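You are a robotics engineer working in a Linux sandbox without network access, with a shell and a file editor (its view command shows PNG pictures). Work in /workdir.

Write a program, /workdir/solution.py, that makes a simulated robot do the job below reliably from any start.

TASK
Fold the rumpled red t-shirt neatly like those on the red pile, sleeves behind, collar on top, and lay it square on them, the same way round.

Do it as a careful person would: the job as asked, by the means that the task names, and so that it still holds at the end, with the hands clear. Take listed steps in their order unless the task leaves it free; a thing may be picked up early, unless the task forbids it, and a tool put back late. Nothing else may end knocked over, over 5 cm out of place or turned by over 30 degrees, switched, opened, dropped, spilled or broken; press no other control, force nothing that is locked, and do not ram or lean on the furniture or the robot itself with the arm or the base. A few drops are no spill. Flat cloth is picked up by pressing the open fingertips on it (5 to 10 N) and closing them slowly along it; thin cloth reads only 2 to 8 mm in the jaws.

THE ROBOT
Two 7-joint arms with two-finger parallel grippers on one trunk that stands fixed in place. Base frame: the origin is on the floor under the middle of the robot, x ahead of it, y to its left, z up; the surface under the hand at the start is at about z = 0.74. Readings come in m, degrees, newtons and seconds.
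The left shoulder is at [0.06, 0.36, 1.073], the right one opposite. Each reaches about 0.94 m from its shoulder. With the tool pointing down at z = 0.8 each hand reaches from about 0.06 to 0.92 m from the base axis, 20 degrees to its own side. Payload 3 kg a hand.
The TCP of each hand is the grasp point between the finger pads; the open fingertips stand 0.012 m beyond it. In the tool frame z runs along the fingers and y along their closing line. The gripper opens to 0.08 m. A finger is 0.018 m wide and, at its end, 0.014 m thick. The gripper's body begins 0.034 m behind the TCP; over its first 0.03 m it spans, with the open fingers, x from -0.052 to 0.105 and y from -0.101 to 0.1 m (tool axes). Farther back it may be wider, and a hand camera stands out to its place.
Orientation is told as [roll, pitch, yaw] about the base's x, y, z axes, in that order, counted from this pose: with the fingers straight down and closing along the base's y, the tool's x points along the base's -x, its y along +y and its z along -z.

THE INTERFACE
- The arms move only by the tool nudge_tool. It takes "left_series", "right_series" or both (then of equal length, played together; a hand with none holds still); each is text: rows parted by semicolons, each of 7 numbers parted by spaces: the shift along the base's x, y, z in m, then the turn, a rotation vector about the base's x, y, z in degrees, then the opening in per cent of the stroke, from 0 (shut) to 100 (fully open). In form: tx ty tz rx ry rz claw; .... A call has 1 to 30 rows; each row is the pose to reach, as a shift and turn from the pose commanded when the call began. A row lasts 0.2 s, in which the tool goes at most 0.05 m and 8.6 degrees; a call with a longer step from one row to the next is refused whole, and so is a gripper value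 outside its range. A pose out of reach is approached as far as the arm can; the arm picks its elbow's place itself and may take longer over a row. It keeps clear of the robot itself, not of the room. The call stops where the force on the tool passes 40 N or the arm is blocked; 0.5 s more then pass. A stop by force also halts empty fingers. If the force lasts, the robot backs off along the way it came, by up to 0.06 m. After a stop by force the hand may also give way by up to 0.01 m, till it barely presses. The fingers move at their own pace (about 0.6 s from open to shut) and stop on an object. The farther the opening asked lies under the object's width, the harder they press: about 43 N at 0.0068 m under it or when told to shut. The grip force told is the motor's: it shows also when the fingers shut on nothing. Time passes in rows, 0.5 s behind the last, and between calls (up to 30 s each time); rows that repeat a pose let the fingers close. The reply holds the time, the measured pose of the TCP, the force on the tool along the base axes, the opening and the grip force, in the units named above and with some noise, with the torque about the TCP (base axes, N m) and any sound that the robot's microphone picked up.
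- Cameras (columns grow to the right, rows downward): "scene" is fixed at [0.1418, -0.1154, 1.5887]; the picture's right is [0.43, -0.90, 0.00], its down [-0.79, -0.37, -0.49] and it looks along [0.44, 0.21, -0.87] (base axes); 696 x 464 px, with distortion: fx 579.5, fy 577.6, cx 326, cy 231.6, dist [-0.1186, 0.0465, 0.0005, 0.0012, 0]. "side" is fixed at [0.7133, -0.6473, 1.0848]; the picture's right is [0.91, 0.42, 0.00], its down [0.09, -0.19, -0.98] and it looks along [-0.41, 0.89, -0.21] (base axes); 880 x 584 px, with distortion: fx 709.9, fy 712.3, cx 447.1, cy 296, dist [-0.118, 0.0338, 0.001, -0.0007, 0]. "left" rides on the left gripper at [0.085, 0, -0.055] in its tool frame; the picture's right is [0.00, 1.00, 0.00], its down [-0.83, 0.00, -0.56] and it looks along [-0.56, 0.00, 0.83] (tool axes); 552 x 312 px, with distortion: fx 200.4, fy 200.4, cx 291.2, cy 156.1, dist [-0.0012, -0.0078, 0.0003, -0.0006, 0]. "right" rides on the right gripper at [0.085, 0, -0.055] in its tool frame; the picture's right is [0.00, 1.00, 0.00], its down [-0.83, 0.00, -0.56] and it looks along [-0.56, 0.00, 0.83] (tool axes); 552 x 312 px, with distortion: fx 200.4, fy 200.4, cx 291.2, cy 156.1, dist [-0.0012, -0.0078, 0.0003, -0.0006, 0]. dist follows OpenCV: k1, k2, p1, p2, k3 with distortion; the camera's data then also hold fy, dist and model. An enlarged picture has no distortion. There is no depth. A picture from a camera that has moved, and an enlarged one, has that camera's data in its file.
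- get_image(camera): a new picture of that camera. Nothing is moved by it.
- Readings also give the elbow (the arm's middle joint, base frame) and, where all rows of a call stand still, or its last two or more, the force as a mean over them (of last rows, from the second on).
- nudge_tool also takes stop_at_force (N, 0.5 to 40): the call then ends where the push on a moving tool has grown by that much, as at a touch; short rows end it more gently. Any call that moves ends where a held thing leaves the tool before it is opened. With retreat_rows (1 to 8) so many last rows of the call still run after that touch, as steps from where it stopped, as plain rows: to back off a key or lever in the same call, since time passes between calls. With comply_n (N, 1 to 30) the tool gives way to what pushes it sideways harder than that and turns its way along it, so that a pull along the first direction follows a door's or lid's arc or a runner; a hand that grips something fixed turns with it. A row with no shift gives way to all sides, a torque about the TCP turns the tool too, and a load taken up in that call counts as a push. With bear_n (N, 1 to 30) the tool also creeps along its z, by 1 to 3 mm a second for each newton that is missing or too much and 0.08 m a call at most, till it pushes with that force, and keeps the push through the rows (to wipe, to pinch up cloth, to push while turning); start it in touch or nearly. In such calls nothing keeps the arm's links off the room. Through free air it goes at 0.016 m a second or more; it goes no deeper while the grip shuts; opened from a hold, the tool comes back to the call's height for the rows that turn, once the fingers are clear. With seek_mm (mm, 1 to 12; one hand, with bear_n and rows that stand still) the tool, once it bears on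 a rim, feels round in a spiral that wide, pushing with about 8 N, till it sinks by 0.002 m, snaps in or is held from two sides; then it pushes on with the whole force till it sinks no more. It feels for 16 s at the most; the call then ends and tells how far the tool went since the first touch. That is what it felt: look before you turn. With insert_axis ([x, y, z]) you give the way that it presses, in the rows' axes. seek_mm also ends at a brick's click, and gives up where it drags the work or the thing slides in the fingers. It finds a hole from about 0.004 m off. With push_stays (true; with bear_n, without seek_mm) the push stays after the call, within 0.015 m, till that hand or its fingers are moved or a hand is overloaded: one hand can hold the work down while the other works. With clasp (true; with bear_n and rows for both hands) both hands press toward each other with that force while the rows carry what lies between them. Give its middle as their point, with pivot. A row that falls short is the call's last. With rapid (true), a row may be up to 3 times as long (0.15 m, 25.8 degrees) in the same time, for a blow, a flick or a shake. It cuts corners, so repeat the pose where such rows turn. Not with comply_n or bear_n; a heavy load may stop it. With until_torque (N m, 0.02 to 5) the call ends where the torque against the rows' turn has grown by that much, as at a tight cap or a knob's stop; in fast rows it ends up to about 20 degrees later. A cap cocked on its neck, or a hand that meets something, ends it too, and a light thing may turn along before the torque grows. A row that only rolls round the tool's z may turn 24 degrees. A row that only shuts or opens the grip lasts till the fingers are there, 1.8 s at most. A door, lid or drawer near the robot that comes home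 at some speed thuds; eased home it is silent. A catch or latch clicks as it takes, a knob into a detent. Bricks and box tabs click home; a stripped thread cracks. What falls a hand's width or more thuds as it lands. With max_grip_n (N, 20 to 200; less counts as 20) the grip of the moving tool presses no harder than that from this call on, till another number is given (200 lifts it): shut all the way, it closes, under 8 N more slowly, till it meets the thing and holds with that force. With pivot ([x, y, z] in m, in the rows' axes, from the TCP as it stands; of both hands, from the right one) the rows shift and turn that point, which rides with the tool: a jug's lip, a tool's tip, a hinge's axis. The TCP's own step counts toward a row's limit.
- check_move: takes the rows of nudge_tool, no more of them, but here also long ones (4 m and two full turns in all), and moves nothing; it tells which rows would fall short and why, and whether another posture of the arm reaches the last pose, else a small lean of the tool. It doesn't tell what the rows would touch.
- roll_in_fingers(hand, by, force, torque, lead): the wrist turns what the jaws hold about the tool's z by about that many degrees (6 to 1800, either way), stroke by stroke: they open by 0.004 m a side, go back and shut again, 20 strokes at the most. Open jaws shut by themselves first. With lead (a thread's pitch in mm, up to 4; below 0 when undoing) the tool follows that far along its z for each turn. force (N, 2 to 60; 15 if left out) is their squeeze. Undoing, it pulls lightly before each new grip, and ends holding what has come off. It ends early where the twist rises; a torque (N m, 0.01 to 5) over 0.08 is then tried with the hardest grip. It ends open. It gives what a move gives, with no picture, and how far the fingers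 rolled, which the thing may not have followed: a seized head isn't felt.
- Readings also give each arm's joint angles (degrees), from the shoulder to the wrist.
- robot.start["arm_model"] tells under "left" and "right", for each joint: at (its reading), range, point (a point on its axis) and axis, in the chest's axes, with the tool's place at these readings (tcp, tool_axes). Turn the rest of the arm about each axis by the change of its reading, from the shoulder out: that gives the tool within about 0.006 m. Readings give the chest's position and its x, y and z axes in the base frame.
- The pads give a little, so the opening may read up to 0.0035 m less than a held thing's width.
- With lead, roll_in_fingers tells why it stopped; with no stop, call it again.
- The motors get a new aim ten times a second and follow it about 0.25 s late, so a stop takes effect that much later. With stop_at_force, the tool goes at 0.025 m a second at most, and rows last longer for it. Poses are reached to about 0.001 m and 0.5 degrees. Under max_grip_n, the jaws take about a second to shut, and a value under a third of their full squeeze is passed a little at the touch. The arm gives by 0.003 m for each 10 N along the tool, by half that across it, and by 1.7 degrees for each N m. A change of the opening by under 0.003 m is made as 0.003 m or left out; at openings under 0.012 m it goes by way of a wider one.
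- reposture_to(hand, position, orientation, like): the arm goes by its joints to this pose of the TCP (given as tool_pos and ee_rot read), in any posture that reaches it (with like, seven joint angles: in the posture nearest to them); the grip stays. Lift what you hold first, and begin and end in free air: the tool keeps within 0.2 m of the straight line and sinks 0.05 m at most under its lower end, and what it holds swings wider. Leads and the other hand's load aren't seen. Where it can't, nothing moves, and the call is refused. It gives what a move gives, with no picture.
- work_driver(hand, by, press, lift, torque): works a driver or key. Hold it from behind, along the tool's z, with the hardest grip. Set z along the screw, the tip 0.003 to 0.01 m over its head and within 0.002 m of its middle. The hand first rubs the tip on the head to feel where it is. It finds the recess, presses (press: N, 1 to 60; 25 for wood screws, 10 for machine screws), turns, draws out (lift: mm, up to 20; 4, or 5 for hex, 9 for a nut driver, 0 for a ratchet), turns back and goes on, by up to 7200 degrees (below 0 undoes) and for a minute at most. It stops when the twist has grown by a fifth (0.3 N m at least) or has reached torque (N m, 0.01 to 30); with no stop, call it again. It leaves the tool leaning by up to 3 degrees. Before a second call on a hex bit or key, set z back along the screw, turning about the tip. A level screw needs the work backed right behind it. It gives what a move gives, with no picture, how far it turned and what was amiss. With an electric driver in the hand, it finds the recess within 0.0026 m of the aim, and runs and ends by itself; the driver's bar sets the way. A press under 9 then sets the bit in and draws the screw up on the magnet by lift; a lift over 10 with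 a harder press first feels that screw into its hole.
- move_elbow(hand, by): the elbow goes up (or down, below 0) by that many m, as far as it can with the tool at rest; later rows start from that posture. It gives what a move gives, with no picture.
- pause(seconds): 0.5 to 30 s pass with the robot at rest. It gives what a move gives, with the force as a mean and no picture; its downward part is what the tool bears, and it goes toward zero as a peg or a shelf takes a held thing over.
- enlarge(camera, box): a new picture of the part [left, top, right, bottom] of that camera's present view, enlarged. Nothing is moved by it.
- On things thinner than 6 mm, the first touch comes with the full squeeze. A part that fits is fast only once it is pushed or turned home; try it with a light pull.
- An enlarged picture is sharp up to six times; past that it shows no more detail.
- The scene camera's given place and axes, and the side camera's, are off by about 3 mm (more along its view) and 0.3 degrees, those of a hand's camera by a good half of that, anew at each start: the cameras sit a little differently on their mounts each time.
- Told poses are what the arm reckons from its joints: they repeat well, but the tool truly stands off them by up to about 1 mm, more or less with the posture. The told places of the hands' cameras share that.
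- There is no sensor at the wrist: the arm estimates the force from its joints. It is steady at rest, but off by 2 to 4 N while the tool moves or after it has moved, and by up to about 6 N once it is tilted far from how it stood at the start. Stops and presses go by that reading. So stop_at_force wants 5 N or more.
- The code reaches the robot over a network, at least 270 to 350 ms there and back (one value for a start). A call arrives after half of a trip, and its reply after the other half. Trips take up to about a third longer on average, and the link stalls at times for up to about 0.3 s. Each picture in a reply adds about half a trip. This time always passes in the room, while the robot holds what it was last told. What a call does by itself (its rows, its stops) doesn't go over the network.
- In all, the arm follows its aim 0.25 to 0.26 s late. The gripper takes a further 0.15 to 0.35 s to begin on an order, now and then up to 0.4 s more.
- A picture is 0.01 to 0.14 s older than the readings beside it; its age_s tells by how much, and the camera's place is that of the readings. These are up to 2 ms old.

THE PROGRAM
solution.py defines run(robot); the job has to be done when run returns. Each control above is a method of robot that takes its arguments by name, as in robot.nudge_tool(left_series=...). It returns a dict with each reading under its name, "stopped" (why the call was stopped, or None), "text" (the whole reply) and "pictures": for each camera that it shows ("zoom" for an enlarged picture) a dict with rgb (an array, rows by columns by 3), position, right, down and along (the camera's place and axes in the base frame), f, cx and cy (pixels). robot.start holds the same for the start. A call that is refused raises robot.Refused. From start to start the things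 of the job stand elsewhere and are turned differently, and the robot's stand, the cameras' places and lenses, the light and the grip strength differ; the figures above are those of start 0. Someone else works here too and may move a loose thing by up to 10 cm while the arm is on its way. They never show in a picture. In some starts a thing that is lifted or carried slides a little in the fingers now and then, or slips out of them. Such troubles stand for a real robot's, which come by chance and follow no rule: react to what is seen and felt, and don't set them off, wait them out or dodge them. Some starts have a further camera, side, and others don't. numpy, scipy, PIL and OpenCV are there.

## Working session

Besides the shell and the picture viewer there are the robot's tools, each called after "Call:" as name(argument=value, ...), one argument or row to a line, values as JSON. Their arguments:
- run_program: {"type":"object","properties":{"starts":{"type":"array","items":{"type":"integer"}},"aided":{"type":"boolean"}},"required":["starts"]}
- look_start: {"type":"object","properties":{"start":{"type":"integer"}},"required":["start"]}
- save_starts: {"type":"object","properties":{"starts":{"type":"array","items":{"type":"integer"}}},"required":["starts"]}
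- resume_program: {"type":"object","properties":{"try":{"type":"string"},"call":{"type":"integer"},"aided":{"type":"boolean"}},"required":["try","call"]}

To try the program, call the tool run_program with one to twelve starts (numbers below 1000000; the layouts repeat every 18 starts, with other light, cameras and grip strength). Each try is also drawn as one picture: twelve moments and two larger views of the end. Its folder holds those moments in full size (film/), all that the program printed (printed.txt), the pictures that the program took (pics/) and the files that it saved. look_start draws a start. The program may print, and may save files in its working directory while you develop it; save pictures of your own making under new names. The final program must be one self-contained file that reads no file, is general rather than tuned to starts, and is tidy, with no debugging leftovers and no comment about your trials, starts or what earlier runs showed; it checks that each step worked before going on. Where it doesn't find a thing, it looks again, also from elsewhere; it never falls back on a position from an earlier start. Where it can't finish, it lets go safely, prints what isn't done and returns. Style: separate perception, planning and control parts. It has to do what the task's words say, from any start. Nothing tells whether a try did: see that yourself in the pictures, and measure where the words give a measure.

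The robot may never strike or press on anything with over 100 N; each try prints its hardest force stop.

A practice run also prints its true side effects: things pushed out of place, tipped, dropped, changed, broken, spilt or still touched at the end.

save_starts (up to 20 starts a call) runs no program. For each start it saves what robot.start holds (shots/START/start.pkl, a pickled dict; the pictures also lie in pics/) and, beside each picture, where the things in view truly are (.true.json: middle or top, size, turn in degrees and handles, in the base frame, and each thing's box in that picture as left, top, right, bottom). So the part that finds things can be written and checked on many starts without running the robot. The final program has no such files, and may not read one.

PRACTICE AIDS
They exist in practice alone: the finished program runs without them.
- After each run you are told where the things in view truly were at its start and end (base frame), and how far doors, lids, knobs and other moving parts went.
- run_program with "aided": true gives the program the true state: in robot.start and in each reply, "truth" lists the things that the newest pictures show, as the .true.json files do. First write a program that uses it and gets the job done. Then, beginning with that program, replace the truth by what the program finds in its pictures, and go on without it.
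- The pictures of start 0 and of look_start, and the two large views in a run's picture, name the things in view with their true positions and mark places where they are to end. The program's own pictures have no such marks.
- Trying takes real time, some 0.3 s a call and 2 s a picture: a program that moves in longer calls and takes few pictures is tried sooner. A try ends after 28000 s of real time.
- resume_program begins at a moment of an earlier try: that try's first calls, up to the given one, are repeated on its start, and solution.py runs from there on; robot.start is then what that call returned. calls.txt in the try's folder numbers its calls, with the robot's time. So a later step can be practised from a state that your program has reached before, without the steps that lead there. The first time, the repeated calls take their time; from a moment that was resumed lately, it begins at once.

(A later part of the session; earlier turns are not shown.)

```bash
cd /workdir && cat build.sh dev/dbg.py dev/which.py dev/x21.py dev/x22.py dev/x23.py; ls; ls dev; ls tries 2>/dev/null | tail -40
```

```text
#!/bin/bash
cd /workdir; cat src/a_head.py src/b_see.py src/c_plan.py src/d_ctl.py src/e_job.py "$@" > solution.py; python3 -c "import solution"


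# ---- development wrapper ----
import time as _time, traceback as _tb, inspect as _insp
_T0=_time.time()
def log(*a):
    with open('log.txt','a') as f: print(*a,file=f)
def _fmt(v):
    if isinstance(v,np.ndarray): return '('+' '.join('%.3f'%x for x in v.ravel()[:8])+')'
    if isinstance(v,(float,np.floating)): return '%.4f'%v if abs(v)<1 else '%.1f'%v
    if isinstance(v,dict): return '{'+', '.join('%s:%s'%(k[0],_fmt(x)) for k,x in v.items())+'}'
    if isinstance(v,(tuple,list)): return type(v).__name__[0]+'['+' '.join(_fmt(x) for x in v)+']'
    if isinstance(v,Garment): return 'G(%s a%.3f p%.1f)'%(_fmt(v.centre),v.area,v.print_area()*1e4)
    return str(v)[:30]
_play=Arms.play
def _lplay(s,rows,**o):
    tag='/'.join([f.function for f in _insp.stack()[1:4] if f.function not in('move','w','carry')][:2])
    try: _play(s,rows,**o)
    finally:
        l=s.readings; f=lambda v,n=3:' '.join('%.*f'%(n,x) for x in v)
        log('[%s] t=%.1f real=%.0f %s'%(tag,l['time_s'],_time.time()-_T0,l['stopped'] or ''))
        for h in HANDS:
            if h in rows: log('   ',h[0],f(l[h+'_tool_pos']),'|',f(s.pose(h)[3:6],0),'| F',f(l[h+'_wrist_force'],0),'| gap %.1f'%(l[h+'_finger_gap']*1e3),'| el',f(l[h+'_elbow'],2),'| q',f(l[h+'_joint angles'],0))
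        extra=[x for x in l['text'].split('\n') if not x.startswith(('left_','right_','time_s','chest','left joints','right joints','stopped in'))]
        if extra: log('    !!',extra)
Arms.play=_lplay
_go=Arms.go
def _lgo(s,h,t):
    t0=s.readings['time_s']
    try: _go(s,h,t)
    finally:
        l=s.readings; f=lambda v,n=3:' '.join('%.*f'%(n,x) for x in v)
        if l['time_s']!=t0:
            log('[go] t=%.1f real=%.0f %s'%(l['time_s'],_time.time()-_T0,l['stopped'] or ''))
            log('   ',h[0],f(l[h+'_tool_pos']),'|',f(s.pose(h)[3:6],0),'| F',f(l[h+'_wrist_force'],0),'| gap %.1f'%(l[h+'_finger_gap']*1e3),'| el',f(l[h+'_elbow'],2),'| q',f(l[h+'_joint angles'],0))
            extra=[x for x in l['text'].split('\n') if not x.startswith(('left_','right_','time_s','chest','left joints','right joints','stopped in'))]
            if extra: log('    !!',extra)
Arms.go=_lgo
def _trace(fn):
    def w(*a,**k):
        r=fn(*a,**k); log('>',fn.__name__,_fmt(r)[:200]); return r
    return w
for _n in [n for n in list(globals()) if n.startswith(('find_','measure_','plan_','fit_'))]: globals()[_n]=_trace(globals()[_n])
_n_img=[0]
_detail=Job.detail
def _ldetail(s,*a,**k):
    g=_detail(s,*a,**k); _n_img[0]+=1
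    if g is not None:
        log('> detail',_n_img[0],_fmt(g))
        np.savez_compressed('v%02d.npz'%_n_img[0],rgb=g.view.rgb.astype(np.uint8),low=g.view.low,red=g.view.red,table=g.view.table)
    return g
Job.detail=_ldetail

_run=Job.run
def _lrun(s):
    try: _run(s)
    except Exception as e:
        log('EXC',_tb.format_exc()[-900:]); print('EXC',repr(e)[:150])
Job.run=_lrun
FP={0: (0.14, -0.12, 1.59), 1: (0.7, 0.04, 1.71), 2: (0.31, -0.19, 1.68), 3: (0.24, -0.18, 1.67), 4: (0.23, -0.13, 1.64), 5: (0.41, -0.01, 1.74), 6: (0.24, 0.2, 1.64), 7: (0.47, -0.06, 1.65), 8: (0.68, -0.0, 1.65), 9: (0.67, 0.14, 1.56), 10: (0.79, 0.1, 1.64), 11: (0.29, -0.28, 1.67), 12: (0.12, 0.36, 1.99), 13: (0.18, 0.05, 1.66), 14: (0.36, -0.17, 1.68), 15: (0.25, -0.27, 1.66), 16: (0.3, -0.21, 1.69), 17: (0.27, -0.23, 1.66)}
def which(robot):
    p=robot.start['pictures']['scene']['position']
    return min(FP,key=lambda k:np.linalg.norm(p-FP[k]))

def truth(arms,tag):
    r=arms.robot.get_image(camera='right'); out=[]
    for t in r['truth'] if isinstance(r['truth'],list) else r['truth']['things']:
        if t['name'].startswith('folded'): out.append('%s z%.3f %.0f'%(np.round(PILE.frame.local(t['centre'][:2])-(0.094,0),3),t['centre'][2],t['yaw']))
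        elif t['name']=='red t-shirt': out.append('shirt %s top %.3f'%(np.round(PILE.frame.local(t['centre'][:2])-(0.094,0),3),t['top_z']))
    print(tag,' | '.join(sorted(out)))
PILE=Packet(Frame(np.array([0.403,0.393]),-22.8),0.1886,0.1689,0)
def drag(robot,prof,way,snaps,lead=138):
    job=Job(robot); arms=job.arms; arms.yaw['left']=3; arms.yaw['right']=90; arms.opening['left']=0; job.pile_at=np.array([0.49,0.354])
    p0=arms.pose('left'); p1=PILE.frame.world((0.01,0.078)); d=unit(PILE.frame.angle+lead)
    P_=lambda p,z:reachable('left',pose(p,TABLE_Z+z,25))
    truth(arms,'start'); arms.carry({'left':[changed(p0,rise=0.01),P_(p1-0.30*d,0.04)]},way=0.02); pend=[]
    for s,h in prof:
        pend.append(P_(p1-s*d,h))
        if snaps or (s,h)==prof[-1]: arms.carry({'left':pend},way=way); pend=[]; truth(arms,'%.2f'%s)
    arms.release(['left'],PILE.frame.angle+lead,0.0,30); job.look_at_pile(PILE_Z+0.01)

def setup(robot):
    job=Job(robot); arms=job.arms; arms.yaw['left']=3; arms.yaw['right']=90; job.pile_at=np.array([0.49,0.354]); job.site=Site(0.31,-0.4,0.24); job.shirt_at=np.array([0.55,-0.1]); return job,arms
def show(job,tag):
    job.shirt_at=np.array([0.55,-0.1]); pk=measure_packet(job.look(TABLE_Z+0.012)); print(tag,_fmt(pk)); return pk
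def grab(job,pk):
    pin=pinch_pose('left',pk.frame.world((0.014,pk.width/2-0.014)),pk.frame.angle+138,0,z=TABLE_Z+0.008); job.take({'left':pin})
def turn(job,axis,phi,by,h,ell=0.17):
    arms=job.arms; p0=arms.pose('left'); sg=np.sign(by)
    pivot=p0[:2]-ell*unit(axis)+sg*ell/np.tan(np.radians(phi))*unit(axis+90); r=distance(pivot,p0[:2]); b=heading(p0[:2]-pivot)
    arms.carry({'left':[pose(pivot+r*unit(b+t),TABLE_Z+h,p0[YAW]+t) for t in np.linspace(0,by,9)]},way=0.02)
    arms.release(['left'],axis+by,0,30)
def run(robot):
    job,arms=setup(robot); arms.opening['left']=0
    turn(job,93,60,70,0.03); pk=show(job,'ccw60')
    for by,F in ((-45,4),(-30,2)):
        c=pk.frame.world((0.09,0)); t=pose(c,TABLE_Z+0.04,-40,100)
        arms.go('right',parking('right')); arms.go('left',changed(t,rise=0.06)); arms.open(['left'],100); arms.move({'left':[t]})
        arms.play({'left':[arms.pose('left')]*4},bear_n=F); p=arms.pose('left'); e=changed(p,(0.05,0)); e[YAW]+=by
        arms.move({'left':[e]},way=0.01,bear_n=F); arms.move({'left':[changed(arms.pose('left'),rise=0.08)]}); pk=show(job,'press')
    grab(job,pk); turn(job,pk.frame.angle+138,85,60,0.025); show(job,'ccw85')

def run(robot):
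    job=Job(robot); arms=job.arms; arms.yaw={'left':-139,'right':41}
    def snap(): arms.robot.enlarge(camera='right',box=[170,130,420,312])
    snap(); arms.open(HANDS,15); snap()
    for sh,rise in ((0.01,0),(0,0.02),(0,0.03),(0,0.04)):
        arms.move({h:[changed(arms.pose(h),sh*unit(-45),rise)] for h in HANDS},way=0.02); snap()
    arms.open(HANDS,50); snap(); arms.robot.pause(seconds=1); snap()
build.sh
dev
fake.py
fk.sh
kin.py
last.py
lg.sh
mont.py
ortho.py
ov.py
pics
pics.py
runs
shots
solution.py
src
start0
tp1.py
tp2.py
util.py
view
vv.py
dbg.py
e1.py
e10.py
e11.py
e12.py
e13.py
e2.py
e3.py
e4.py
e5.py
e6.py
e7.py
e8.py
e9.py
lib.py
v.py
which.py
x18.py
x19.py
x20.py
x21.py
x22.py
x23.py
```

```bash
cd /workdir && ls runs | tail -60; cat vv.py ov.py pics.py; cat fake.py; cat kin.py
```

```text
010_start2
010_start5
010_start9
011_start5
012_start5
013_start0
013_start1
013_start11
013_start13
013_start14
013_start2
013_start3
013_start4
013_start5
013_start6
014_start0
014_start1
014_start11
014_start2
014_start3
014_start4
014_start6
014_start9
015_start6
016_start6
017_start0
017_start3
017_start4
017_start6
017_start7
017_start9
018_start0
018_start11
018_start14
018_start16
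018_start3
018_start4
018_start5
018_start6
018_start7
018_start9
019_start5
020_start0
020_start11
020_start14
020_start16
020_start17
020_start2
020_start4
020_start5
020_start6
020_start7
020_start8
020_start9
021_start5
022_start5
023_start5
024_start5
025_start5
026_start8
#!/usr/bin/env python3
"""vv.py cols scale 'runs/017_start3:5-8' ... -> view/a.png ; x up, y left; grid ticks each 5 cm"""
import sys,glob,re,numpy as np,cv2
cols=int(sys.argv[1]); sc=float(sys.argv[2]); tiles=[]
for a in sys.argv[3:]:
    pat,_,rng=a.partition(':')
    for d in sorted(glob.glob(pat if pat.startswith('runs') else 'runs/'+pat+'*'),key=lambda s:[int(x) for x in re.findall(r'\d+',s)]):
        fs=sorted(glob.glob(d+'/v*.npz'))
        if rng:
            sel=[]
            for r in rng.split(','):
                if r.startswith('L'):
                    k=int(r[1:]); sel+= fs[-k:][:1] if len(fs)>=k else []
                else:
                    lo,_,hi=r.partition('-'); hi=hi or (99 if '-' in r else lo)
                    sel+=[f for f in fs if int(lo)<=int(f[-6:-4])<=int(hi)]
            fs=sel
        for f in fs:
            z=np.load(f); rgb=z['rgb'].astype(np.float32); low=z['low']
            rgb=np.clip(rgb*(170/max(60,np.percentile(rgb[...,0],90))),0,255).astype(np.uint8)
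            h,w=rgb.shape[:2]
            im=cv2.resize(rgb[::-1,::-1],None,fx=sc,fy=sc,interpolation=cv2.INTER_AREA if sc<1 else cv2.INTER_LINEAR).copy()
            for x in np.arange(np.ceil(low[0]/.05)*.05,low[0]+h/1000,.05):
                r=int((h-1-(x-low[0])*1000)*sc); cv2.line(im,(0,r),(5,r),(255,255,0)); 
                if round(x*100)%10==0: cv2.putText(im,'%.1f'%x,(6,r+4),0,.33,(255,255,0))
            for y in np.arange(np.ceil(low[1]/.05)*.05,low[1]+w/1000,.05):
                c=int((w-1-(y-low[1])*1000)*sc); cv2.line(im,(c,im.shape[0]-6),(c,im.shape[0]),(255,255,0))
                if round(y*100)%10==0: cv2.putText(im,'%.1f'%y,(c-10,im.shape[0]-8),0,.33,(255,255,0))
            cv2.putText(im,d.split('/')[-1].replace('_start',' s')+' '+f[-7:-4],(22,11),0,.4,(255,255,255))
            tiles.append(im)
rows=[tiles[i:i+cols] for i in range(0,len(tiles),cols)]
W=max(sum(t.shape[1]+2 for t in r) for r in rows); out=[]
for r in rows:
    H=max(t.shape[0] for t in r)+2; band=np.zeros((H,W,3),np.uint8); c=0
    for t in r: band[:t.shape[0],c:c+t.shape[1]]=t; c+=t.shape[1]+2
    out.append(band)
out=np.vstack(out); cv2.imwrite('view/a.png',out[...,::-1]); print(out.shape)
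# ov.py: overlay planned pinches on the top view that preceded them: ov.py plan_name size 'run_start' ...
import sys,re,glob,numpy as np,cv2
name=sys.argv[1]; R=float(sys.argv[2]); tiles=[]
for pat in sys.argv[3:]:
  for d in sorted(glob.glob('runs/'+pat)):
    L=open(d+'/log.txt').read().split('\n'); v=None
    for i,l in enumerate(L):
        if l.startswith('> detail'): v=int(l.split()[2])
        if l.startswith('> '+name):
            P=[np.array([float(x) for x in m.split()]) for m in re.findall(r'[lr]:\(([^)]*)\)',l)[:2]]
            gaps=[]
            for j in range(i,len(L)):
                if L[j].startswith('[pinch') and not any('gap 33' in x for x in L[j+1:j+2]): gaps=[re.search(r'gap (\S+)',x).group(1)+' z'+x.split()[3][2:] for x in L[j+1:j+3] if 'gap' in x]; break
            z=np.load(d+'/v%02d.npz'%v); rgb=z['rgb'].astype(np.float32); low=z['low']; rgb=np.clip(rgb*(200/np.percentile(rgb[...,0],90)),0,255).astype(np.uint8)
            c=np.mean([p[:2] for p in P],axis=0); S=2000; n=int(2*R*S)
            px=lambda p:(int((c[1]+R-p[1])*S),int((c[0]+R-p[0])*S))
            xx,yy=np.meshgrid(c[1]+R-np.arange(n)/S,c[0]+R-np.arange(n)/S)
            im=cv2.remap(rgb,((xx-low[1])*1000).astype(np.float32),((yy-low[0])*1000).astype(np.float32),cv2.INTER_CUBIC)
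            for p in P:
                a=np.radians(p[3]); u=np.array([np.cos(a),np.sin(a)]); w=np.array([-u[1],u[0]]); o=p[6]*0.0004
                for s in(1,-1): cv2.polylines(im,[np.array([px(p[:2]+u*k+s*w*m) for k,m in((-.009,o),(.009,o),(.009,o+.014),(-.009,o+.014))])],True,(0,255,255),1)
            cv2.putText(im,d[5:]+' '+' '.join(gaps),(3,12),0,.42,(255,255,255)); tiles.append(im)
C=max(1,1900//tiles[0].shape[1]); tiles+=[tiles[0]*0]*(-len(tiles)%C if len(tiles)>C else 0)
cv2.imwrite('view/a.png',np.vstack([np.hstack(tiles[i:i+C]) for i in range(0,len(tiles),C)])[...,::-1])
import sys,glob,os
from mont import *
# usage: pics.py run[_startN] cols w [filter...]
runs=sorted(glob.glob('runs/'+(sys.argv[1] if '_' in sys.argv[1] else '%03d_*'%int(sys.argv[1]))))
cols=int(sys.argv[2]) if len(sys.argv)>2 else 3
w=int(sys.argv[3]) if len(sys.argv)>3 else 620
F=[]
for run in runs:
    f=[x for x in sorted(glob.glob(run+'/pics/*.png')) if not os.path.basename(x).startswith('000')]
    for k in sys.argv[4:]:
        if ':' in k:
            a,b=k.split(':'); f=f[int(a) if a else None:int(b) if b else None]
        else: f=[x for x in f if any(q in os.path.basename(x) for q in k.split(','))]
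    F+=f
cv2.imwrite('view/a.png',mont([cv2.imread(x) for x in F],cols,w,[x.split('/')[1]+' '+os.path.basename(x) for x in F]))
print(len(F))
import sys,json,glob,inspect,importlib
exec(open('/workdir/kin.py').read())
for f in ('d_ctl','e_job'): exec(open(f'/workdir/src/{f}.py').read())
class Fake:
    class Refused(Exception): pass
    def __init__(s,n):
        st=pickle.load(open(f'shots/{n}/start.pkl','rb')); s.q={h:np.array(st[h+'_joint angles'],float) for h in HANDS}; s.g={h:0.08 for h in HANDS}; s.start=s.read(); s.reset()
    def reset(s): s.gap=(9,'');s.ey=0;s.err=0;s.lim=(99,'');s.low=9;s.ty=0
    def read(s):
        r={'stopped':None,'text':'','time_s':0}
        for h in HANDS:
            p,R,P,_=K[h].fk(s.q[h]); r[h+'_tool_pos']=p; r[h+'_ee_rot']=Rotation.from_matrix(R@DOWN).as_euler('xyz',degrees=True); r[h+'_finger_gap']=s.g[h]; r[h+'_elbow']=P[3]; r[h+'_joint angles']=s.q[h]
        return r
    def note(s):
        s.gap=min(s.gap,gap(s.q['left'],s.q['right'])); p,R,P,_=K['left'].fk(s.q['left']); s.ey=max(s.ey,P[3][1])
        s.ty=max(s.ty,max((p+R@[x,y,-0.05])[1] for x in (-.052,.105) for y in (-.1,.1)))
        for h in HANDS:
            m=np.minimum(s.q[h]-K[h].rng[:,0],K[h].rng[:,1]-s.q[h]); s.lim=min(s.lim,(m.min(),h[0]+str(m.argmin()+1)))
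            p,R,_,_=K[h].fk(s.q[h]); s.low=min(s.low,min((p+R@[x,y,-0.034])[2] for x in (-.052,.105) for y in (-.1,.1))-TABLE_Z)
    def ik(s,h,q,p_t,R_t,like=None,n=3):
        for _ in range(n):
            p,R,J=K[h].jac(q); e=np.r_[p_t-p,Rotation.from_matrix(R_t@R.T).as_rotvec()]
            Ji=J.T@np.linalg.inv(J@J.T+3e-4*np.eye(6)); d=Ji@e
            if like is not None: d+=0.3*(np.eye(7)-np.linalg.pinv(J)@J)@np.radians(like-q)
            q=q+np.clip(np.degrees(d),-20,20)
        s.err=max(s.err,np.linalg.norm(K[h].fk(q)[0]-p_t)); return q
    def nudge_tool(s,left_series=None,right_series=None,**o):
        rows={h:np.array([[float(x) for x in r.split()] for r in t.split(';')]) for h,t in (('left',left_series),('right',right_series)) if t}
        base={h:K[h].fk(s.q[h])[:2] for h in rows}
        for h,r in rows.items():
            a=np.vstack([np.zeros(7),r]); assert len(r)<=30
            assert np.linalg.norm(np.diff(a[:,:3],axis=0),axis=1).max()<=0.05
            rr=Rotation.from_rotvec(a[:,3:6],degrees=True); assert np.degrees((rr[1:]*rr[:-1].inv()).magnitude()).max()<=8.6
        for k in range(len(next(iter(rows.values())))):
            for h,r in rows.items():
                s.q[h]=s.ik(h,s.q[h],base[h][0]+r[k,:3],Rotation.from_rotvec(r[k,3:6],degrees=True).as_matrix()@base[h][1]); s.g[h]=max(0.0025,r[k,6]*0.0008)
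            s.note()
        return s.read()
    def reposture_to(s,hand,position,orientation,like):
        q0=s.q[hand]; q1=s.ik(hand,np.array(like),np.array(position),Rotation.from_euler('xyz',orientation,degrees=True).as_matrix()@DOWN,np.array(like),30)
        for q in np.linspace(q0,q1,8): s.q[hand]=q; s.note()
        return s.read()
    def report(s,tag):
        flag=(s.gap[0]<0.185 and 'F' in s.gap[1]) or s.gap[0]<0.125 or s.ey>0.405 or s.err>0.003 or s.lim[0]<5 or s.low<0.012
        if flag or VERB: print('  %s%-7s gap %.3f %s ey %.2f ty %.2f err %.3f lim %.0f %s low %.3f'%('!' if flag else ' ',tag,*s.gap,s.ey,s.ty,s.err,*s.lim,s.low))
        s.reset()
def load_view(f):
    z=np.load(f); v=TopView.__new__(TopView); v.low=z['low']; v.cell=0.001; v.rgb=z['rgb'].astype(np.float32); v.red=z['red']; v.table=z['table']; return v
def garment(f): return max(load_view(f).garments(),key=lambda g:g.area)
def moved(g,a,b):
    import copy; g=copy.copy(g); g.outline=b.world(a.local(g.outline)); g.centre=b.world(a.local(g.centre)); g.normals=(g.normals@a.axes.T)@b.axes; g.tree=cKDTree(g.outline); return g
X0={**{k:0.255 for k in (3,4,6,8,11,12,15)},**{k:0.305 for k in (0,1,2,5,13,14,16)},**{k:0.355 for k in (9,10,17)},7:0.455}
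def layout(n):
    o={}
    for f in glob.glob(f'shots/{n}/pics/*.true.json'):
        for t in json.load(open(f))['things']:
            if not(t['name'].startswith('folded') and t['centre'][2]<0.76): o[t['name']]=t
    c=np.array(o['red t-shirt']['own_corners'])[:,:2]; t=o['folded red t-shirt']; pf=Frame(np.array(t['centre'][:2]),t['yaw']+90); pf=Frame(pf.world((-0.097,0)),pf.angle)
    pile=Packet(pf,0.192,0.172,0)
    return Frame(c[0],heading(c[1]-c[0])),pile,Site(X0[n]+0.007,max(-0.405,o['red clamp bar']['centre'][1]+0.03),pf.world([(0,-.085),(0.19,-.085)])[:,1].min())
def poly(F,pts):
    v=TopView.__new__(TopView); v.low=np.array([0.1,-0.6]); v.cell=0.001; m=np.zeros((1000,1200),np.uint8)
    cv2.fillPoly(m,[np.round((F.world(pts)-v.low)[:,::-1]*1000).astype(np.int32)],1); return Garment(v,m>0)
VERB='-v' in sys.argv
for a in sys.argv[1:]:
    if '=' in a: (globals() if a[0].isupper() else P)[a.split('=')[0]]=float(a.split('=')[1])
_bf=best_frame; LAST=[None]
def best_frame(*a): LAST[0]=_bf(*a); return LAST[0]
if __name__=='__main__':
    G1,G4,G5=[garment('runs/017_start3/v0%d.npz'%k) for k in (1,4,5)]; F3=layout(3)[0]; cuff,hem=find_cuff_and_hem(G1); N4=find_neck(G4); F5=find_flat(G5)
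    for n in [int(a) for a in sys.argv[1:] if a.isdigit()] or range(18):
        F,pile,site=layout(n); r=Fake(n); job=Job(r); job.site=site; job.pile=pile
        tr=lambda c:Corner(F.world(F3.local(c.point)),c.along+F.angle-F3.angle,c.inward+F.angle-F3.angle)
        job.aim('right',job.shirt_at,0.53); job.aim('left',pile.frame.world((0.1,0))-(0,0.05),0.45); job.aim('right',job.shirt_at,0.53)
        m=plan_side_hang(tr(cuff),tr(hem),site); A=LAST[0]; print(n,np.round(site,2),'lay1',A.origin.round(3),A.angle); r.report('look')
        job.hang_and_lay(m); r.report('pass1'); job.aim('right',job.shirt_at,0.53); r.report('look')
        old=Frame(np.array([0.32,0.08]),0); g=moved(G4,old,A); N=Frame(A.world(old.local(N4.origin)),N4.angle+A.angle)
        m=plan_shoulder_hang(g,N,True,site); B=LAST[0]; print('   lay2',B.origin.round(3),B.angle); job.hang_and_lay(m); r.report('pass2'); job.aim('right',job.shirt_at,0.53); r.report('look')
        g=moved(G5,F5,B)
        for side in (1,-1):
            job.fold(plan_side_fold(g,B,side,0.098),0.01,25); r.report('side%d'%side); job.aim('right',job.shirt_at,0.53); r.report('look')
        g=poly(B,[(-0.383,-0.085),(-0.022,-0.085),(0,-0.049),(-0.01,0),(0,0.049),(-0.022,0.085),(-0.383,0.085)])
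        job.fold(plan_half_fold(g,B,0.19),0.01,15); r.report('half'); job.aim('right',job.shirt_at,0.53); r.report('look')
import numpy as np,pickle,re,glob
from scipy.spatial.transform import Rotation
exec(open('/workdir/src/a_head.py').read()); exec(open('/workdir/src/b_see.py').read()); exec(open('/workdir/src/c_plan.py').read())
ST=pickle.load(open('/workdir/shots/0/start.pkl','rb'))
DOWN=np.diag([-1.,1,-1])
class Kin:
    def __init__(s,hand):
        m=ST['arm_model'][hand]; s.at=np.array(m['at']); s.rng=np.array(m['range']); s.P=np.array(m['point'])+ST['chest position']; s.A=np.array(m['axis'])
        s.tcp=np.array(m['tcp'])+ST['chest position']; s.R=np.array(m['tool_axes']).T
    def fk(s,q):
        R=np.eye(3); t=np.zeros(3); P=[];A=[]
        rs=Rotation.from_rotvec(s.A*np.radians(q-s.at)[:,None]).as_matrix()
        for p,a,r in zip(s.P,s.A,rs):
            P.append(R@p+t);A.append(R@a)
            t=t+R@(p-r@p); R=R@r
        return R@s.tcp+t,R@s.R,np.array(P),np.array(A)
    def jac(s,q):
        p,R,P,A=s.fk(q); return p,R,np.vstack([np.cross(A,p-P).T,A.T])
    def step(s,q,target,W=np.ones(7),lam=1e-4,n=3,wr=1.0):
        Rt=rotation(target).as_matrix()@DOWN
        for _ in range(n):
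            p,R,J=s.jac(q); e=np.r_[target[:3]-p,Rotation.from_matrix(Rt@R.T).as_rotvec()*wr]; J=J*np.r_[1,1,1,wr,wr,wr][:,None]
            q=q+np.degrees(W*(J.T@np.linalg.solve((J*W)@J.T+lam*np.eye(6),e)))
        return q
K={h:Kin(h) for h in HANDS}
def parse(d):
    out={'left':[],'right':[]}; tag=None
    for l in open(d+'/log.txt'):
        if l.startswith('['): tag=l.split()[0]; stop='stopped' in l
        elif re.match(r'    [lr] ',l):
            a=l[6:].split('|'); h='left' if l[4]=='l' else 'right'
            out[h].append((tag,stop,np.r_[[float(x) for x in a[0].split()],[float(x) for x in a[1].split()],0],np.array([float(x) for x in a[5].split()[1:]])))
    return out
def chain(h,q,n=7):
    p,R,P,A=K[h].fk(q); top=P[6]-0.107*R[:,2]
    pts=[P[1],P[3],P[4],top,p-0.06*R[:,2]]
    return np.vstack([np.linspace(a,b,k) for a,b,k in zip(pts,pts[1:],(8,12,4,7))]),P
def gap(ql,qr):
    a,_=chain('left',ql); b,_=chain('right',qr); D=np.linalg.norm(a[:,None]-b[None],axis=2); i,j=np.unravel_index(D.argmin(),D.shape)
    nm=lambda i:'UUUUUUUUFFFFFFFFFFFFWWWWHHHHHHH'[i]
    return D.min(),nm(i)+nm(j)
def planar(h,t,q3=0):
    d=t[:2]-[0.06,0.36*SIDE[h]]; sg=1
    q=np.array([-heading(d)*(1 if h=='left' else -1),20,q3,110,0,50,0.]); 
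    p,R,_,_=K[h].fk(q)
    y=heading((R@DOWN)@[1,0,0]); q[6]+=(t[3]-y)*np.sign(K[h].A[6][2])
    W=np.ones(7);W[2]=0
    return K[h].step(q,t,W=W,lam=1e-3,n=25)
```

```bash
cd /workdir && ls runs/020_start0 runs/020_start0/pics | head -80; tail -30 runs/020_start0/log.txt; tail -25 runs/020_start17/log.txt
```

```text
runs/020_start0:
calls.txt
film
film.png
log.txt
pics
printed.txt
solution.py
v01.npz
v02.npz
v03.npz
v04.npz

runs/020_start0/pics:
000_left.json
000_left.png
000_right.json
000_right.png
000_scene.json
000_scene.png
000_side.json
000_side.png
004_right.json
004_right.png
005_left.json
005_left.png
007_right.json
007_right.png
010_right.json
010_right.png
011_left.json
011_left.png
012_zoom.json
012_zoom.png
016_left.json
016_left.png
017_zoom.json
017_zoom.png
021_right.json
021_right.png
022_left.json
022_left.png
023_zoom.json
023_zoom.png
042_right.json
042_right.png
043_left.json
043_left.png
044_zoom.json
044_zoom.png
[open/aim] t=67.1 real=259 
    r 0.588 -0.116 1.195 | 90 0 -15 | F 0 -1 -0 | gap 79.8 | el 0.16 -0.29 1.37 | q 48 9 -20 89 -10 90 -62
> detail 4 G((0.630 -0.074) a0.094 p0.0)
> find_flat None
> find_neck F[(0.445 -0.016) 153.5]
> plan_shoulder_hang M[{l:(0.530 0.046 0.758 -188.484 -0.000 0.000 42.000), r:(0.433 -0.130 0.758 133.124 -0.000 0.000 42.000)} {l:l[(0.755 -0.167 1.130 -135.000 29.881 -22.658 0.000) (0.755 -0.167 1.090 -135.000 27.889 -
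[go] t=72.3 real=267 
    r 0.432 -0.131 0.848 | 133 0 0 | F 0 -0 1 | gap 79.8 | el 0.16 -0.30 1.38 | q 31 7 1 150 -0 23 -102
EXC py", line 863, in _lrun
    try: _run(s)
         ~~~~^^^
  File "solution.py", line 794, in run
    shirt, frame = self.flatten()
                   ~~~~~~~~~~~~^^
  File "solution.py", line 786, in flatten
    self.hang_and_lay(plan_shoulder_hang(shirt, frame, face_down, self.site))
    ~~~~~~~~~~~~~~~~~^^^^^^^^^^^^^^^^^^^^^^^^^^^^^^^^^^^^^^^^^^^^^^^^^^^^^^^^
  File "solution.py", line 763, in hang_and_lay
    self.take(move.pinches)
    ~~~~~~~~~^^^^^^^^^^^^^^
  File "solution.py", line 758, in take
    self.arms.go(hand, changed(pinches[hand], rise=0.09))
    ~~~~~~~~~~~~^^^^^^^^^^^^^^^^^^^^^^^^^^^^^^^^^^^^^^^^^
  File "solution.py", line 837, in _lgo
    try: _go(s,h,t)
         ~~~^^^^^^^
  File "solution.py", line 649, in go
    raise Trouble(f"the {hand} arm finds no way: {refusal}") from refusal
<run_path>.Trouble: the left arm finds no way: it found no way there; nothing moved

> plan_shoulder_hang M[{l:(0.539 -0.207 0.758 -85.827 1.092 -14.960 42.000), r:(0.739 -0.208 0.758 73.384 2.860 9.582 42.000)} {l:l[(0.810 -0.153 1.130 -135.000 43.334 -29.638 0.000) (0.810 -0.153 1.090 -135.000 41.270 -2
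[go] t=111.9 real=405 
    r 0.739 -0.208 0.848 | 74 3 10 | F -1 0 -0 | gap 79.7 | el 0.32 -0.31 1.26 | q 9 40 2 96 12 40 -71
EXC py", line 863, in _lrun
    try: _run(s)
         ~~~~^^^
  File "solution.py", line 794, in run
    shirt, frame = self.flatten()
                   ~~~~~~~~~~~~^^
  File "solution.py", line 786, in flatten
    self.hang_and_lay(plan_shoulder_hang(shirt, frame, face_down, self.site))
    ~~~~~~~~~~~~~~~~~^^^^^^^^^^^^^^^^^^^^^^^^^^^^^^^^^^^^^^^^^^^^^^^^^^^^^^^^
  File "solution.py", line 763, in hang_and_lay
    self.take(move.pinches)
    ~~~~~~~~~^^^^^^^^^^^^^^
  File "solution.py", line 758, in take
    self.arms.go(hand, changed(pinches[hand], rise=0.09))
    ~~~~~~~~~~~~^^^^^^^^^^^^^^^^^^^^^^^^^^^^^^^^^^^^^^^^^
  File "solution.py", line 837, in _lgo
    try: _go(s,h,t)
         ~~~^^^^^^^
  File "solution.py", line 649, in go
    raise Trouble(f"the {hand} arm finds no way: {refusal}") from refusal
<run_path>.Trouble: the left arm finds no way: it found no way there; nothing moved
```

```bash
cd /workdir && python3 vv.py 6 1.0 '020_start4:L4,L3,L2,L1' '020_start5:L4,L3,L2,L1' '020_start6:L4,L3,L2,L1' '020_start16:L4,L3,L2,L1' '020_start5:2'
```

```text
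(1421, 2281, 3)
```

View /workdir/view/a.png

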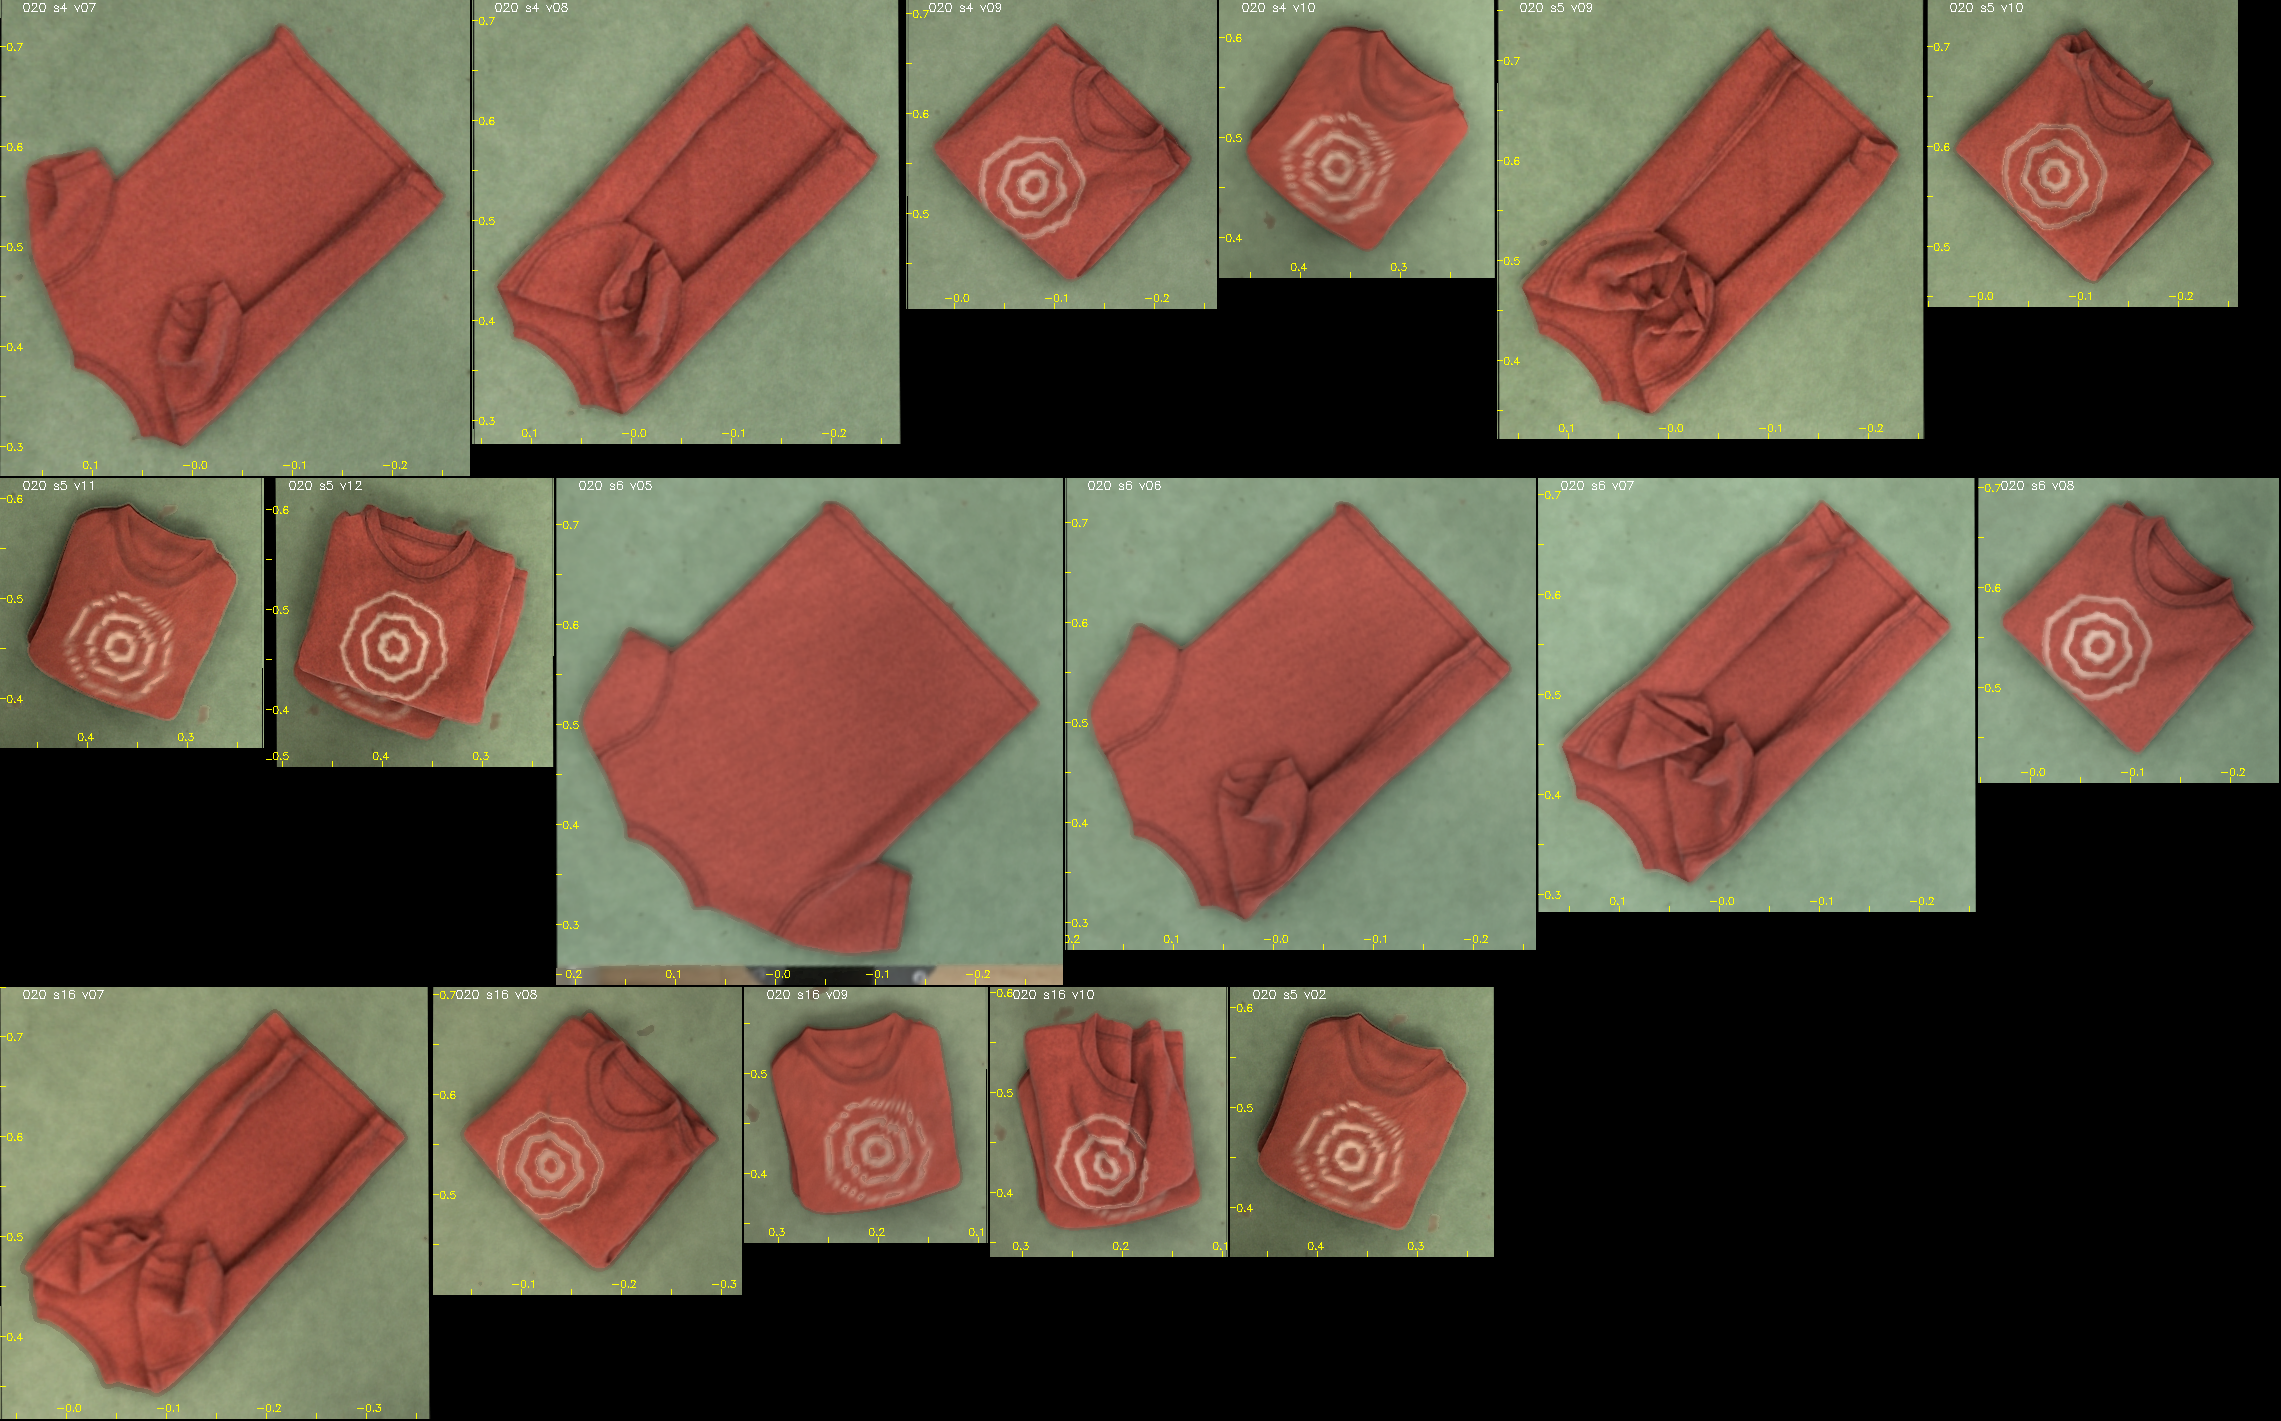

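```bash
cd /workdir && cat dev/x20.py; for d in runs/020_start{4,5,11,14,16} runs/024_start5 runs/025_start5; do echo $d; grep -A2 '^\[pinch/take' $d/log.txt | grep -v 'gap 33' | grep gap | tail -3 | cut -c1-75; done; echo; for d in runs/020_start*; do echo $d $(grep -A2 '^\[pinch/take' $d/log.txt | grep -v 'gap 3[34]' | grep -o 'gap [0-9.]*' | cut -c5- | tr '\n' ' '); done; cat shots/6/pics/000_scene.true.json | head -c 2500
```

```text
def snap(job): job.arms.picture('side' if 'side' in job.arms.robot.start['pictures'] and job.arms.robot.start['pictures'] else 'scene')
def tr_two(job,packet,pile,kind):
    arms=job.arms; m=plan_transfer(packet,pile,PILE_Z); job.take(m.pinches)
    arms.carry({h:p[:4] for h,p in m.paths.items()},way=0.025,settle=4); snap(job)
    arms.carry({h:p[4:] for h,p in m.paths.items()},way=0.02)
    arms.release(HANDS,m.onward,0.008,30)
def tr_drag(job,packet,pile,kind,hi=0.075):
    arms=job.arms; arms.go('right',pose((0.52,-0.25),0.95,90,100,(0,25)))
    loc={'corner':(0.010,packet.width/2-0.010),'side':(packet.length*0.45,packet.width/2-0.006)}[kind]; lead={'corner':138,'side':90}[kind]
    p0=packet.frame.world(loc); p1=pile.frame.world(loc); turn=wrap(pile.frame.angle-packet.frame.angle)
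    pin=pinch_pose('left',p0,packet.frame.angle+lead,-turn/2,z=TABLE_Z+0.008)
    job.take({'left':pin})
    d=unit(pile.frame.angle+lead); via=p1-0.29*d
    P_=lambda p,z,f:reachable('left',pose(p,TABLE_Z+z,pin[YAW]+turn*f))
    arms.carry({'left':[P_(p0,0.03,0),P_(via,0.04,1),P_(p1-(0.24 if kind=='corner' else 0.19)*d,hi,1),P_(p1-0.13*d,hi,1)]},way=0.02); arms.picture('right')
    arms.carry({'left':[P_(p1-0.03*d,hi,1),P_(p1,0.07,1)]},way=0.015); arms.picture('right')
    arms.release(['left'],pile.frame.angle+lead,0.008,30)
def tr_hang(job,packet,pile,kind):
    global PINCH_OPENING
    arms=job.arms; turn=wrap(pile.frame.angle-packet.frame.angle); arms.go('right',pose((0.52,-0.25),0.95,90,100,(0,25)))
    PINCH_OPENING={'across':42,'along':70,'deep':80}[kind]
    p0=packet.frame.world(({'across':BITE,'along':0.012,'deep':0.02}[kind],0))
    pin=pinch_pose('left',p0,packet.frame.angle+(90 if kind=='along' else 0),-80-turn/2,z=TABLE_Z+0.008)
    job.take({'left':pin})
    drop=packet.length-0.02
    prof=[(0,drop+0.04),(0,drop+0.005),(0.03,drop-0.04),(drop-0.05,0.06),(drop+0.005,0.03)]
    path=[reachable('left',pose(pile.frame.world((0.02+prof[-1][0]-w,0)),PILE_Z+h,pin[YAW]+turn),50) for w,h in prof]
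    up=changed(arms.pose('left'),0.08*unit(packet.frame.angle)); up[HEIGHT]=path[0][HEIGHT]
    arms.carry({'left':[up,path[0]]},way=0.025,settle=4); arms.picture('right'); snap(job)
    arms.carry({'left':path[1:]},way=0.02); arms.picture('right')
    arms.release(['left'],pile.frame.angle+180,0.008,70 if kind=='along' else 40)
E6=dict(side_extra=0.006); E12=dict(side_extra=0.012,half_width=0.101)
VAR={0:(E6,tr_two,''),2:(E12,tr_two,''),8:({},tr_two,''),6:(E6,tr_hang,'deep'),9:(E6,tr_hang,'along'),7:(E6,tr_hang,'across'),
     4:(E6,tr_drag,'corner'),5:(E12,tr_drag,'corner'),11:({},tr_drag,'side'),16:(E6,tr_hang,'across'),14:(E12,tr_drag,'side'),17:(E6,tr_drag,'corner')}
def run(robot):
    p,f,k=VAR[which(robot)]; P.update(p); job=Job(robot); job.packet=None; job.run()
    if job.packet:
        try:
            pile=job.look_at_pile()
            f(job,job.packet,pile,k); job.look_at_pile(PILE_Z+0.01)
        except Exception as e: log('EXC',_tb.format_exc()[-900:]); print('EXC',repr(e)[:150])
runs/020_start4
    l 0.434 0.127 0.757 | -135 -7 -7 | F -1 1 8 | gap 2.4 | el 0.22 0.23 1.
    r 0.314 0.009 0.756 | 45 11 11 | F 1 -2 6 | gap 1.7 | el 0.15 -0.14 1.3
    l 0.565 0.009 0.761 | 3 0 -0 | F -1 -0 6 | gap 0.0 | el 0.28 0.21 1.26 
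runs/020_start5
    l 0.472 0.139 0.757 | -134 -7 -7 | F -0 2 7 | gap 2.7 | el 0.25 0.26 1.
    r 0.354 0.020 0.757 | 46 10 11 | F -2 -0 7 | gap 3.0 | el 0.20 -0.18 1.
    l 0.598 0.009 0.761 | 3 0 0 | F -1 0 6 | gap 3.3 | el 0.29 0.21 1.25 | 
runs/020_start11
    l 0.449 0.160 0.757 | -136 -7 -7 | F 0 -0 8 | gap 2.3 | el 0.23 0.24 1.
    r 0.324 0.041 0.758 | 44 11 10 | F -4 1 6 | gap 2.1 | el 0.17 -0.16 1.3
    l 0.621 -0.021 0.762 | -45 0 -0 | F -1 1 7 | gap 3.2 | el 0.30 0.19 1.2
runs/020_start14
    l 0.477 0.155 0.756 | -134 -7 -7 | F 0 -0 6 | gap 2.6 | el 0.26 0.27 1.
    r 0.357 0.029 0.758 | 46 10 11 | F -2 -0 8 | gap 3.2 | el 0.18 -0.16 1.
    l 0.656 -0.023 0.762 | -42 0 -0 | F -0 -2 6 | gap 3.8 | el 0.31 0.20 1.
runs/020_start16
    l 0.470 0.035 0.757 | -134 -7 -7 | F 0 -0 6 | gap 3.9 | el 0.32 0.33 1.
    r 0.350 -0.090 0.756 | 46 10 11 | F -0 -0 6 | gap 3.1 | el 0.17 -0.17 1
    l 0.491 -0.113 0.758 | -131 0 0 | F -0 -1 5 | gap 3.9 | el 0.25 0.16 1.
runs/024_start5
runs/025_start5
    l 0.389 0.005 0.762 | -102 0 0 | F 0 1 6 | gap 4.2 | el 0.21 0.21 1.32 

runs/020_start0 2.1 2.1
runs/020_start11 2.5 2.7 2.5 2.1 2.5 2.3 2.5 2.3 2.1 2.3 2.1 2.3 2.3 2.1 3.2
runs/020_start14 1.9 2.8 2.3 2.5 2.6 2.4 2.5 2.4 2.6 3.2 3.8
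runs/020_start16 2.3 2.6 2.6 2.6 2.3 2.3 3.6 3.1 3.9 3.1 3.9
runs/020_start17 1.9 5.1 2.6 2.9
runs/020_start2 2.3 2.3 2.3 2.3 1.8 2.5 2.1 3.0 2.5 4.8 5.3 0.0
runs/020_start4 2.4 3.1 2.2 2.2 2.4 2.2 2.2 2.6 2.4 2.4 2.4 1.7 0.0
runs/020_start5 2.1 3.0 2.4 3.3 2.4 2.1 2.4 2.1 2.4 3.0 2.4 2.4 2.7 3.0 3.3
runs/020_start6 2.2 2.6 1.9 2.2 2.2 2.2 1.9 2.2 3.0 3.0
runs/020_start7 2.6 2.2 2.6 3.0 0.0 2.6
runs/020_start8 2.0 2.9 2.3 2.9 2.3 2.9 2.3 2.2 2.0 3.2 4.2 2.0
runs/020_start9 2.6 2.9 2.3 2.3 2.3 2.3 2.3 3.9 0.0 2.9
{"time_s": 0.0, "things": [{"name": "red t-shirt", "centre": [0.509, -0.001, 0.756], "corners": [[0.435, 0.081, 0.742], [0.462, -0.132, 0.742], [0.639, -0.089, 0.752], [0.51, 0.132, 0.753]], "top_z": 0.799, "own_corners": [[0.451, -0.068, 0.742], [0.639, -0.089, 0.752], [0.593, 0.006, 0.749], [0.503, 0.111, 0.741]], "lies_open": 0.37, "neck": [0.602, -0.022, 0.747], "box": [194, 222, 335, 374]}, {"name": "folded red t-shirt", "centre": [0.554, 0.352, 0.77], "size": [0.18, 0.199, 0.02], "yaw": -59.0, "tilt": 0, "foot_top_z": [0.76, 0.781], "box": [101, 416, 157, 482]}, {"name": "folded red t-shirt", "centre": [0.554, 0.358, 0.75], "size": [0.18, 0.199, 0.02], "yaw": -61.0, "tilt": 0, "foot_top_z": [0.737, 0.762], "box": [152, 432, 158, 481]}, {"name": "red clamp bar", "centre": [0.472, -0.447, 0.758], "size": [0.224, 0.022, 0.012], "yaw": 0.0, "tilt": 0, "foot_top_z": [0.752, 0.764], "box": [361, 100, 470, 157]}, {"name": "bar rest", "centre": [0.472, -0.475, 0.746], "size": [0.11, 0.172, 0.012], "yaw": -90.0, "tilt": 0, "foot_top_z": [0.74, 0.752], "box": [367, 92, 473, 160]}, {"name": "cork strip", "centre": [0.472, -0.503, 0.755], "size": [0.224, 0.022, 0.006], "yaw": 0.0, "tilt": 0, "foot_top_z": [0.752, 0.758], "box": [389, 86, 483, 136]}]}
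```

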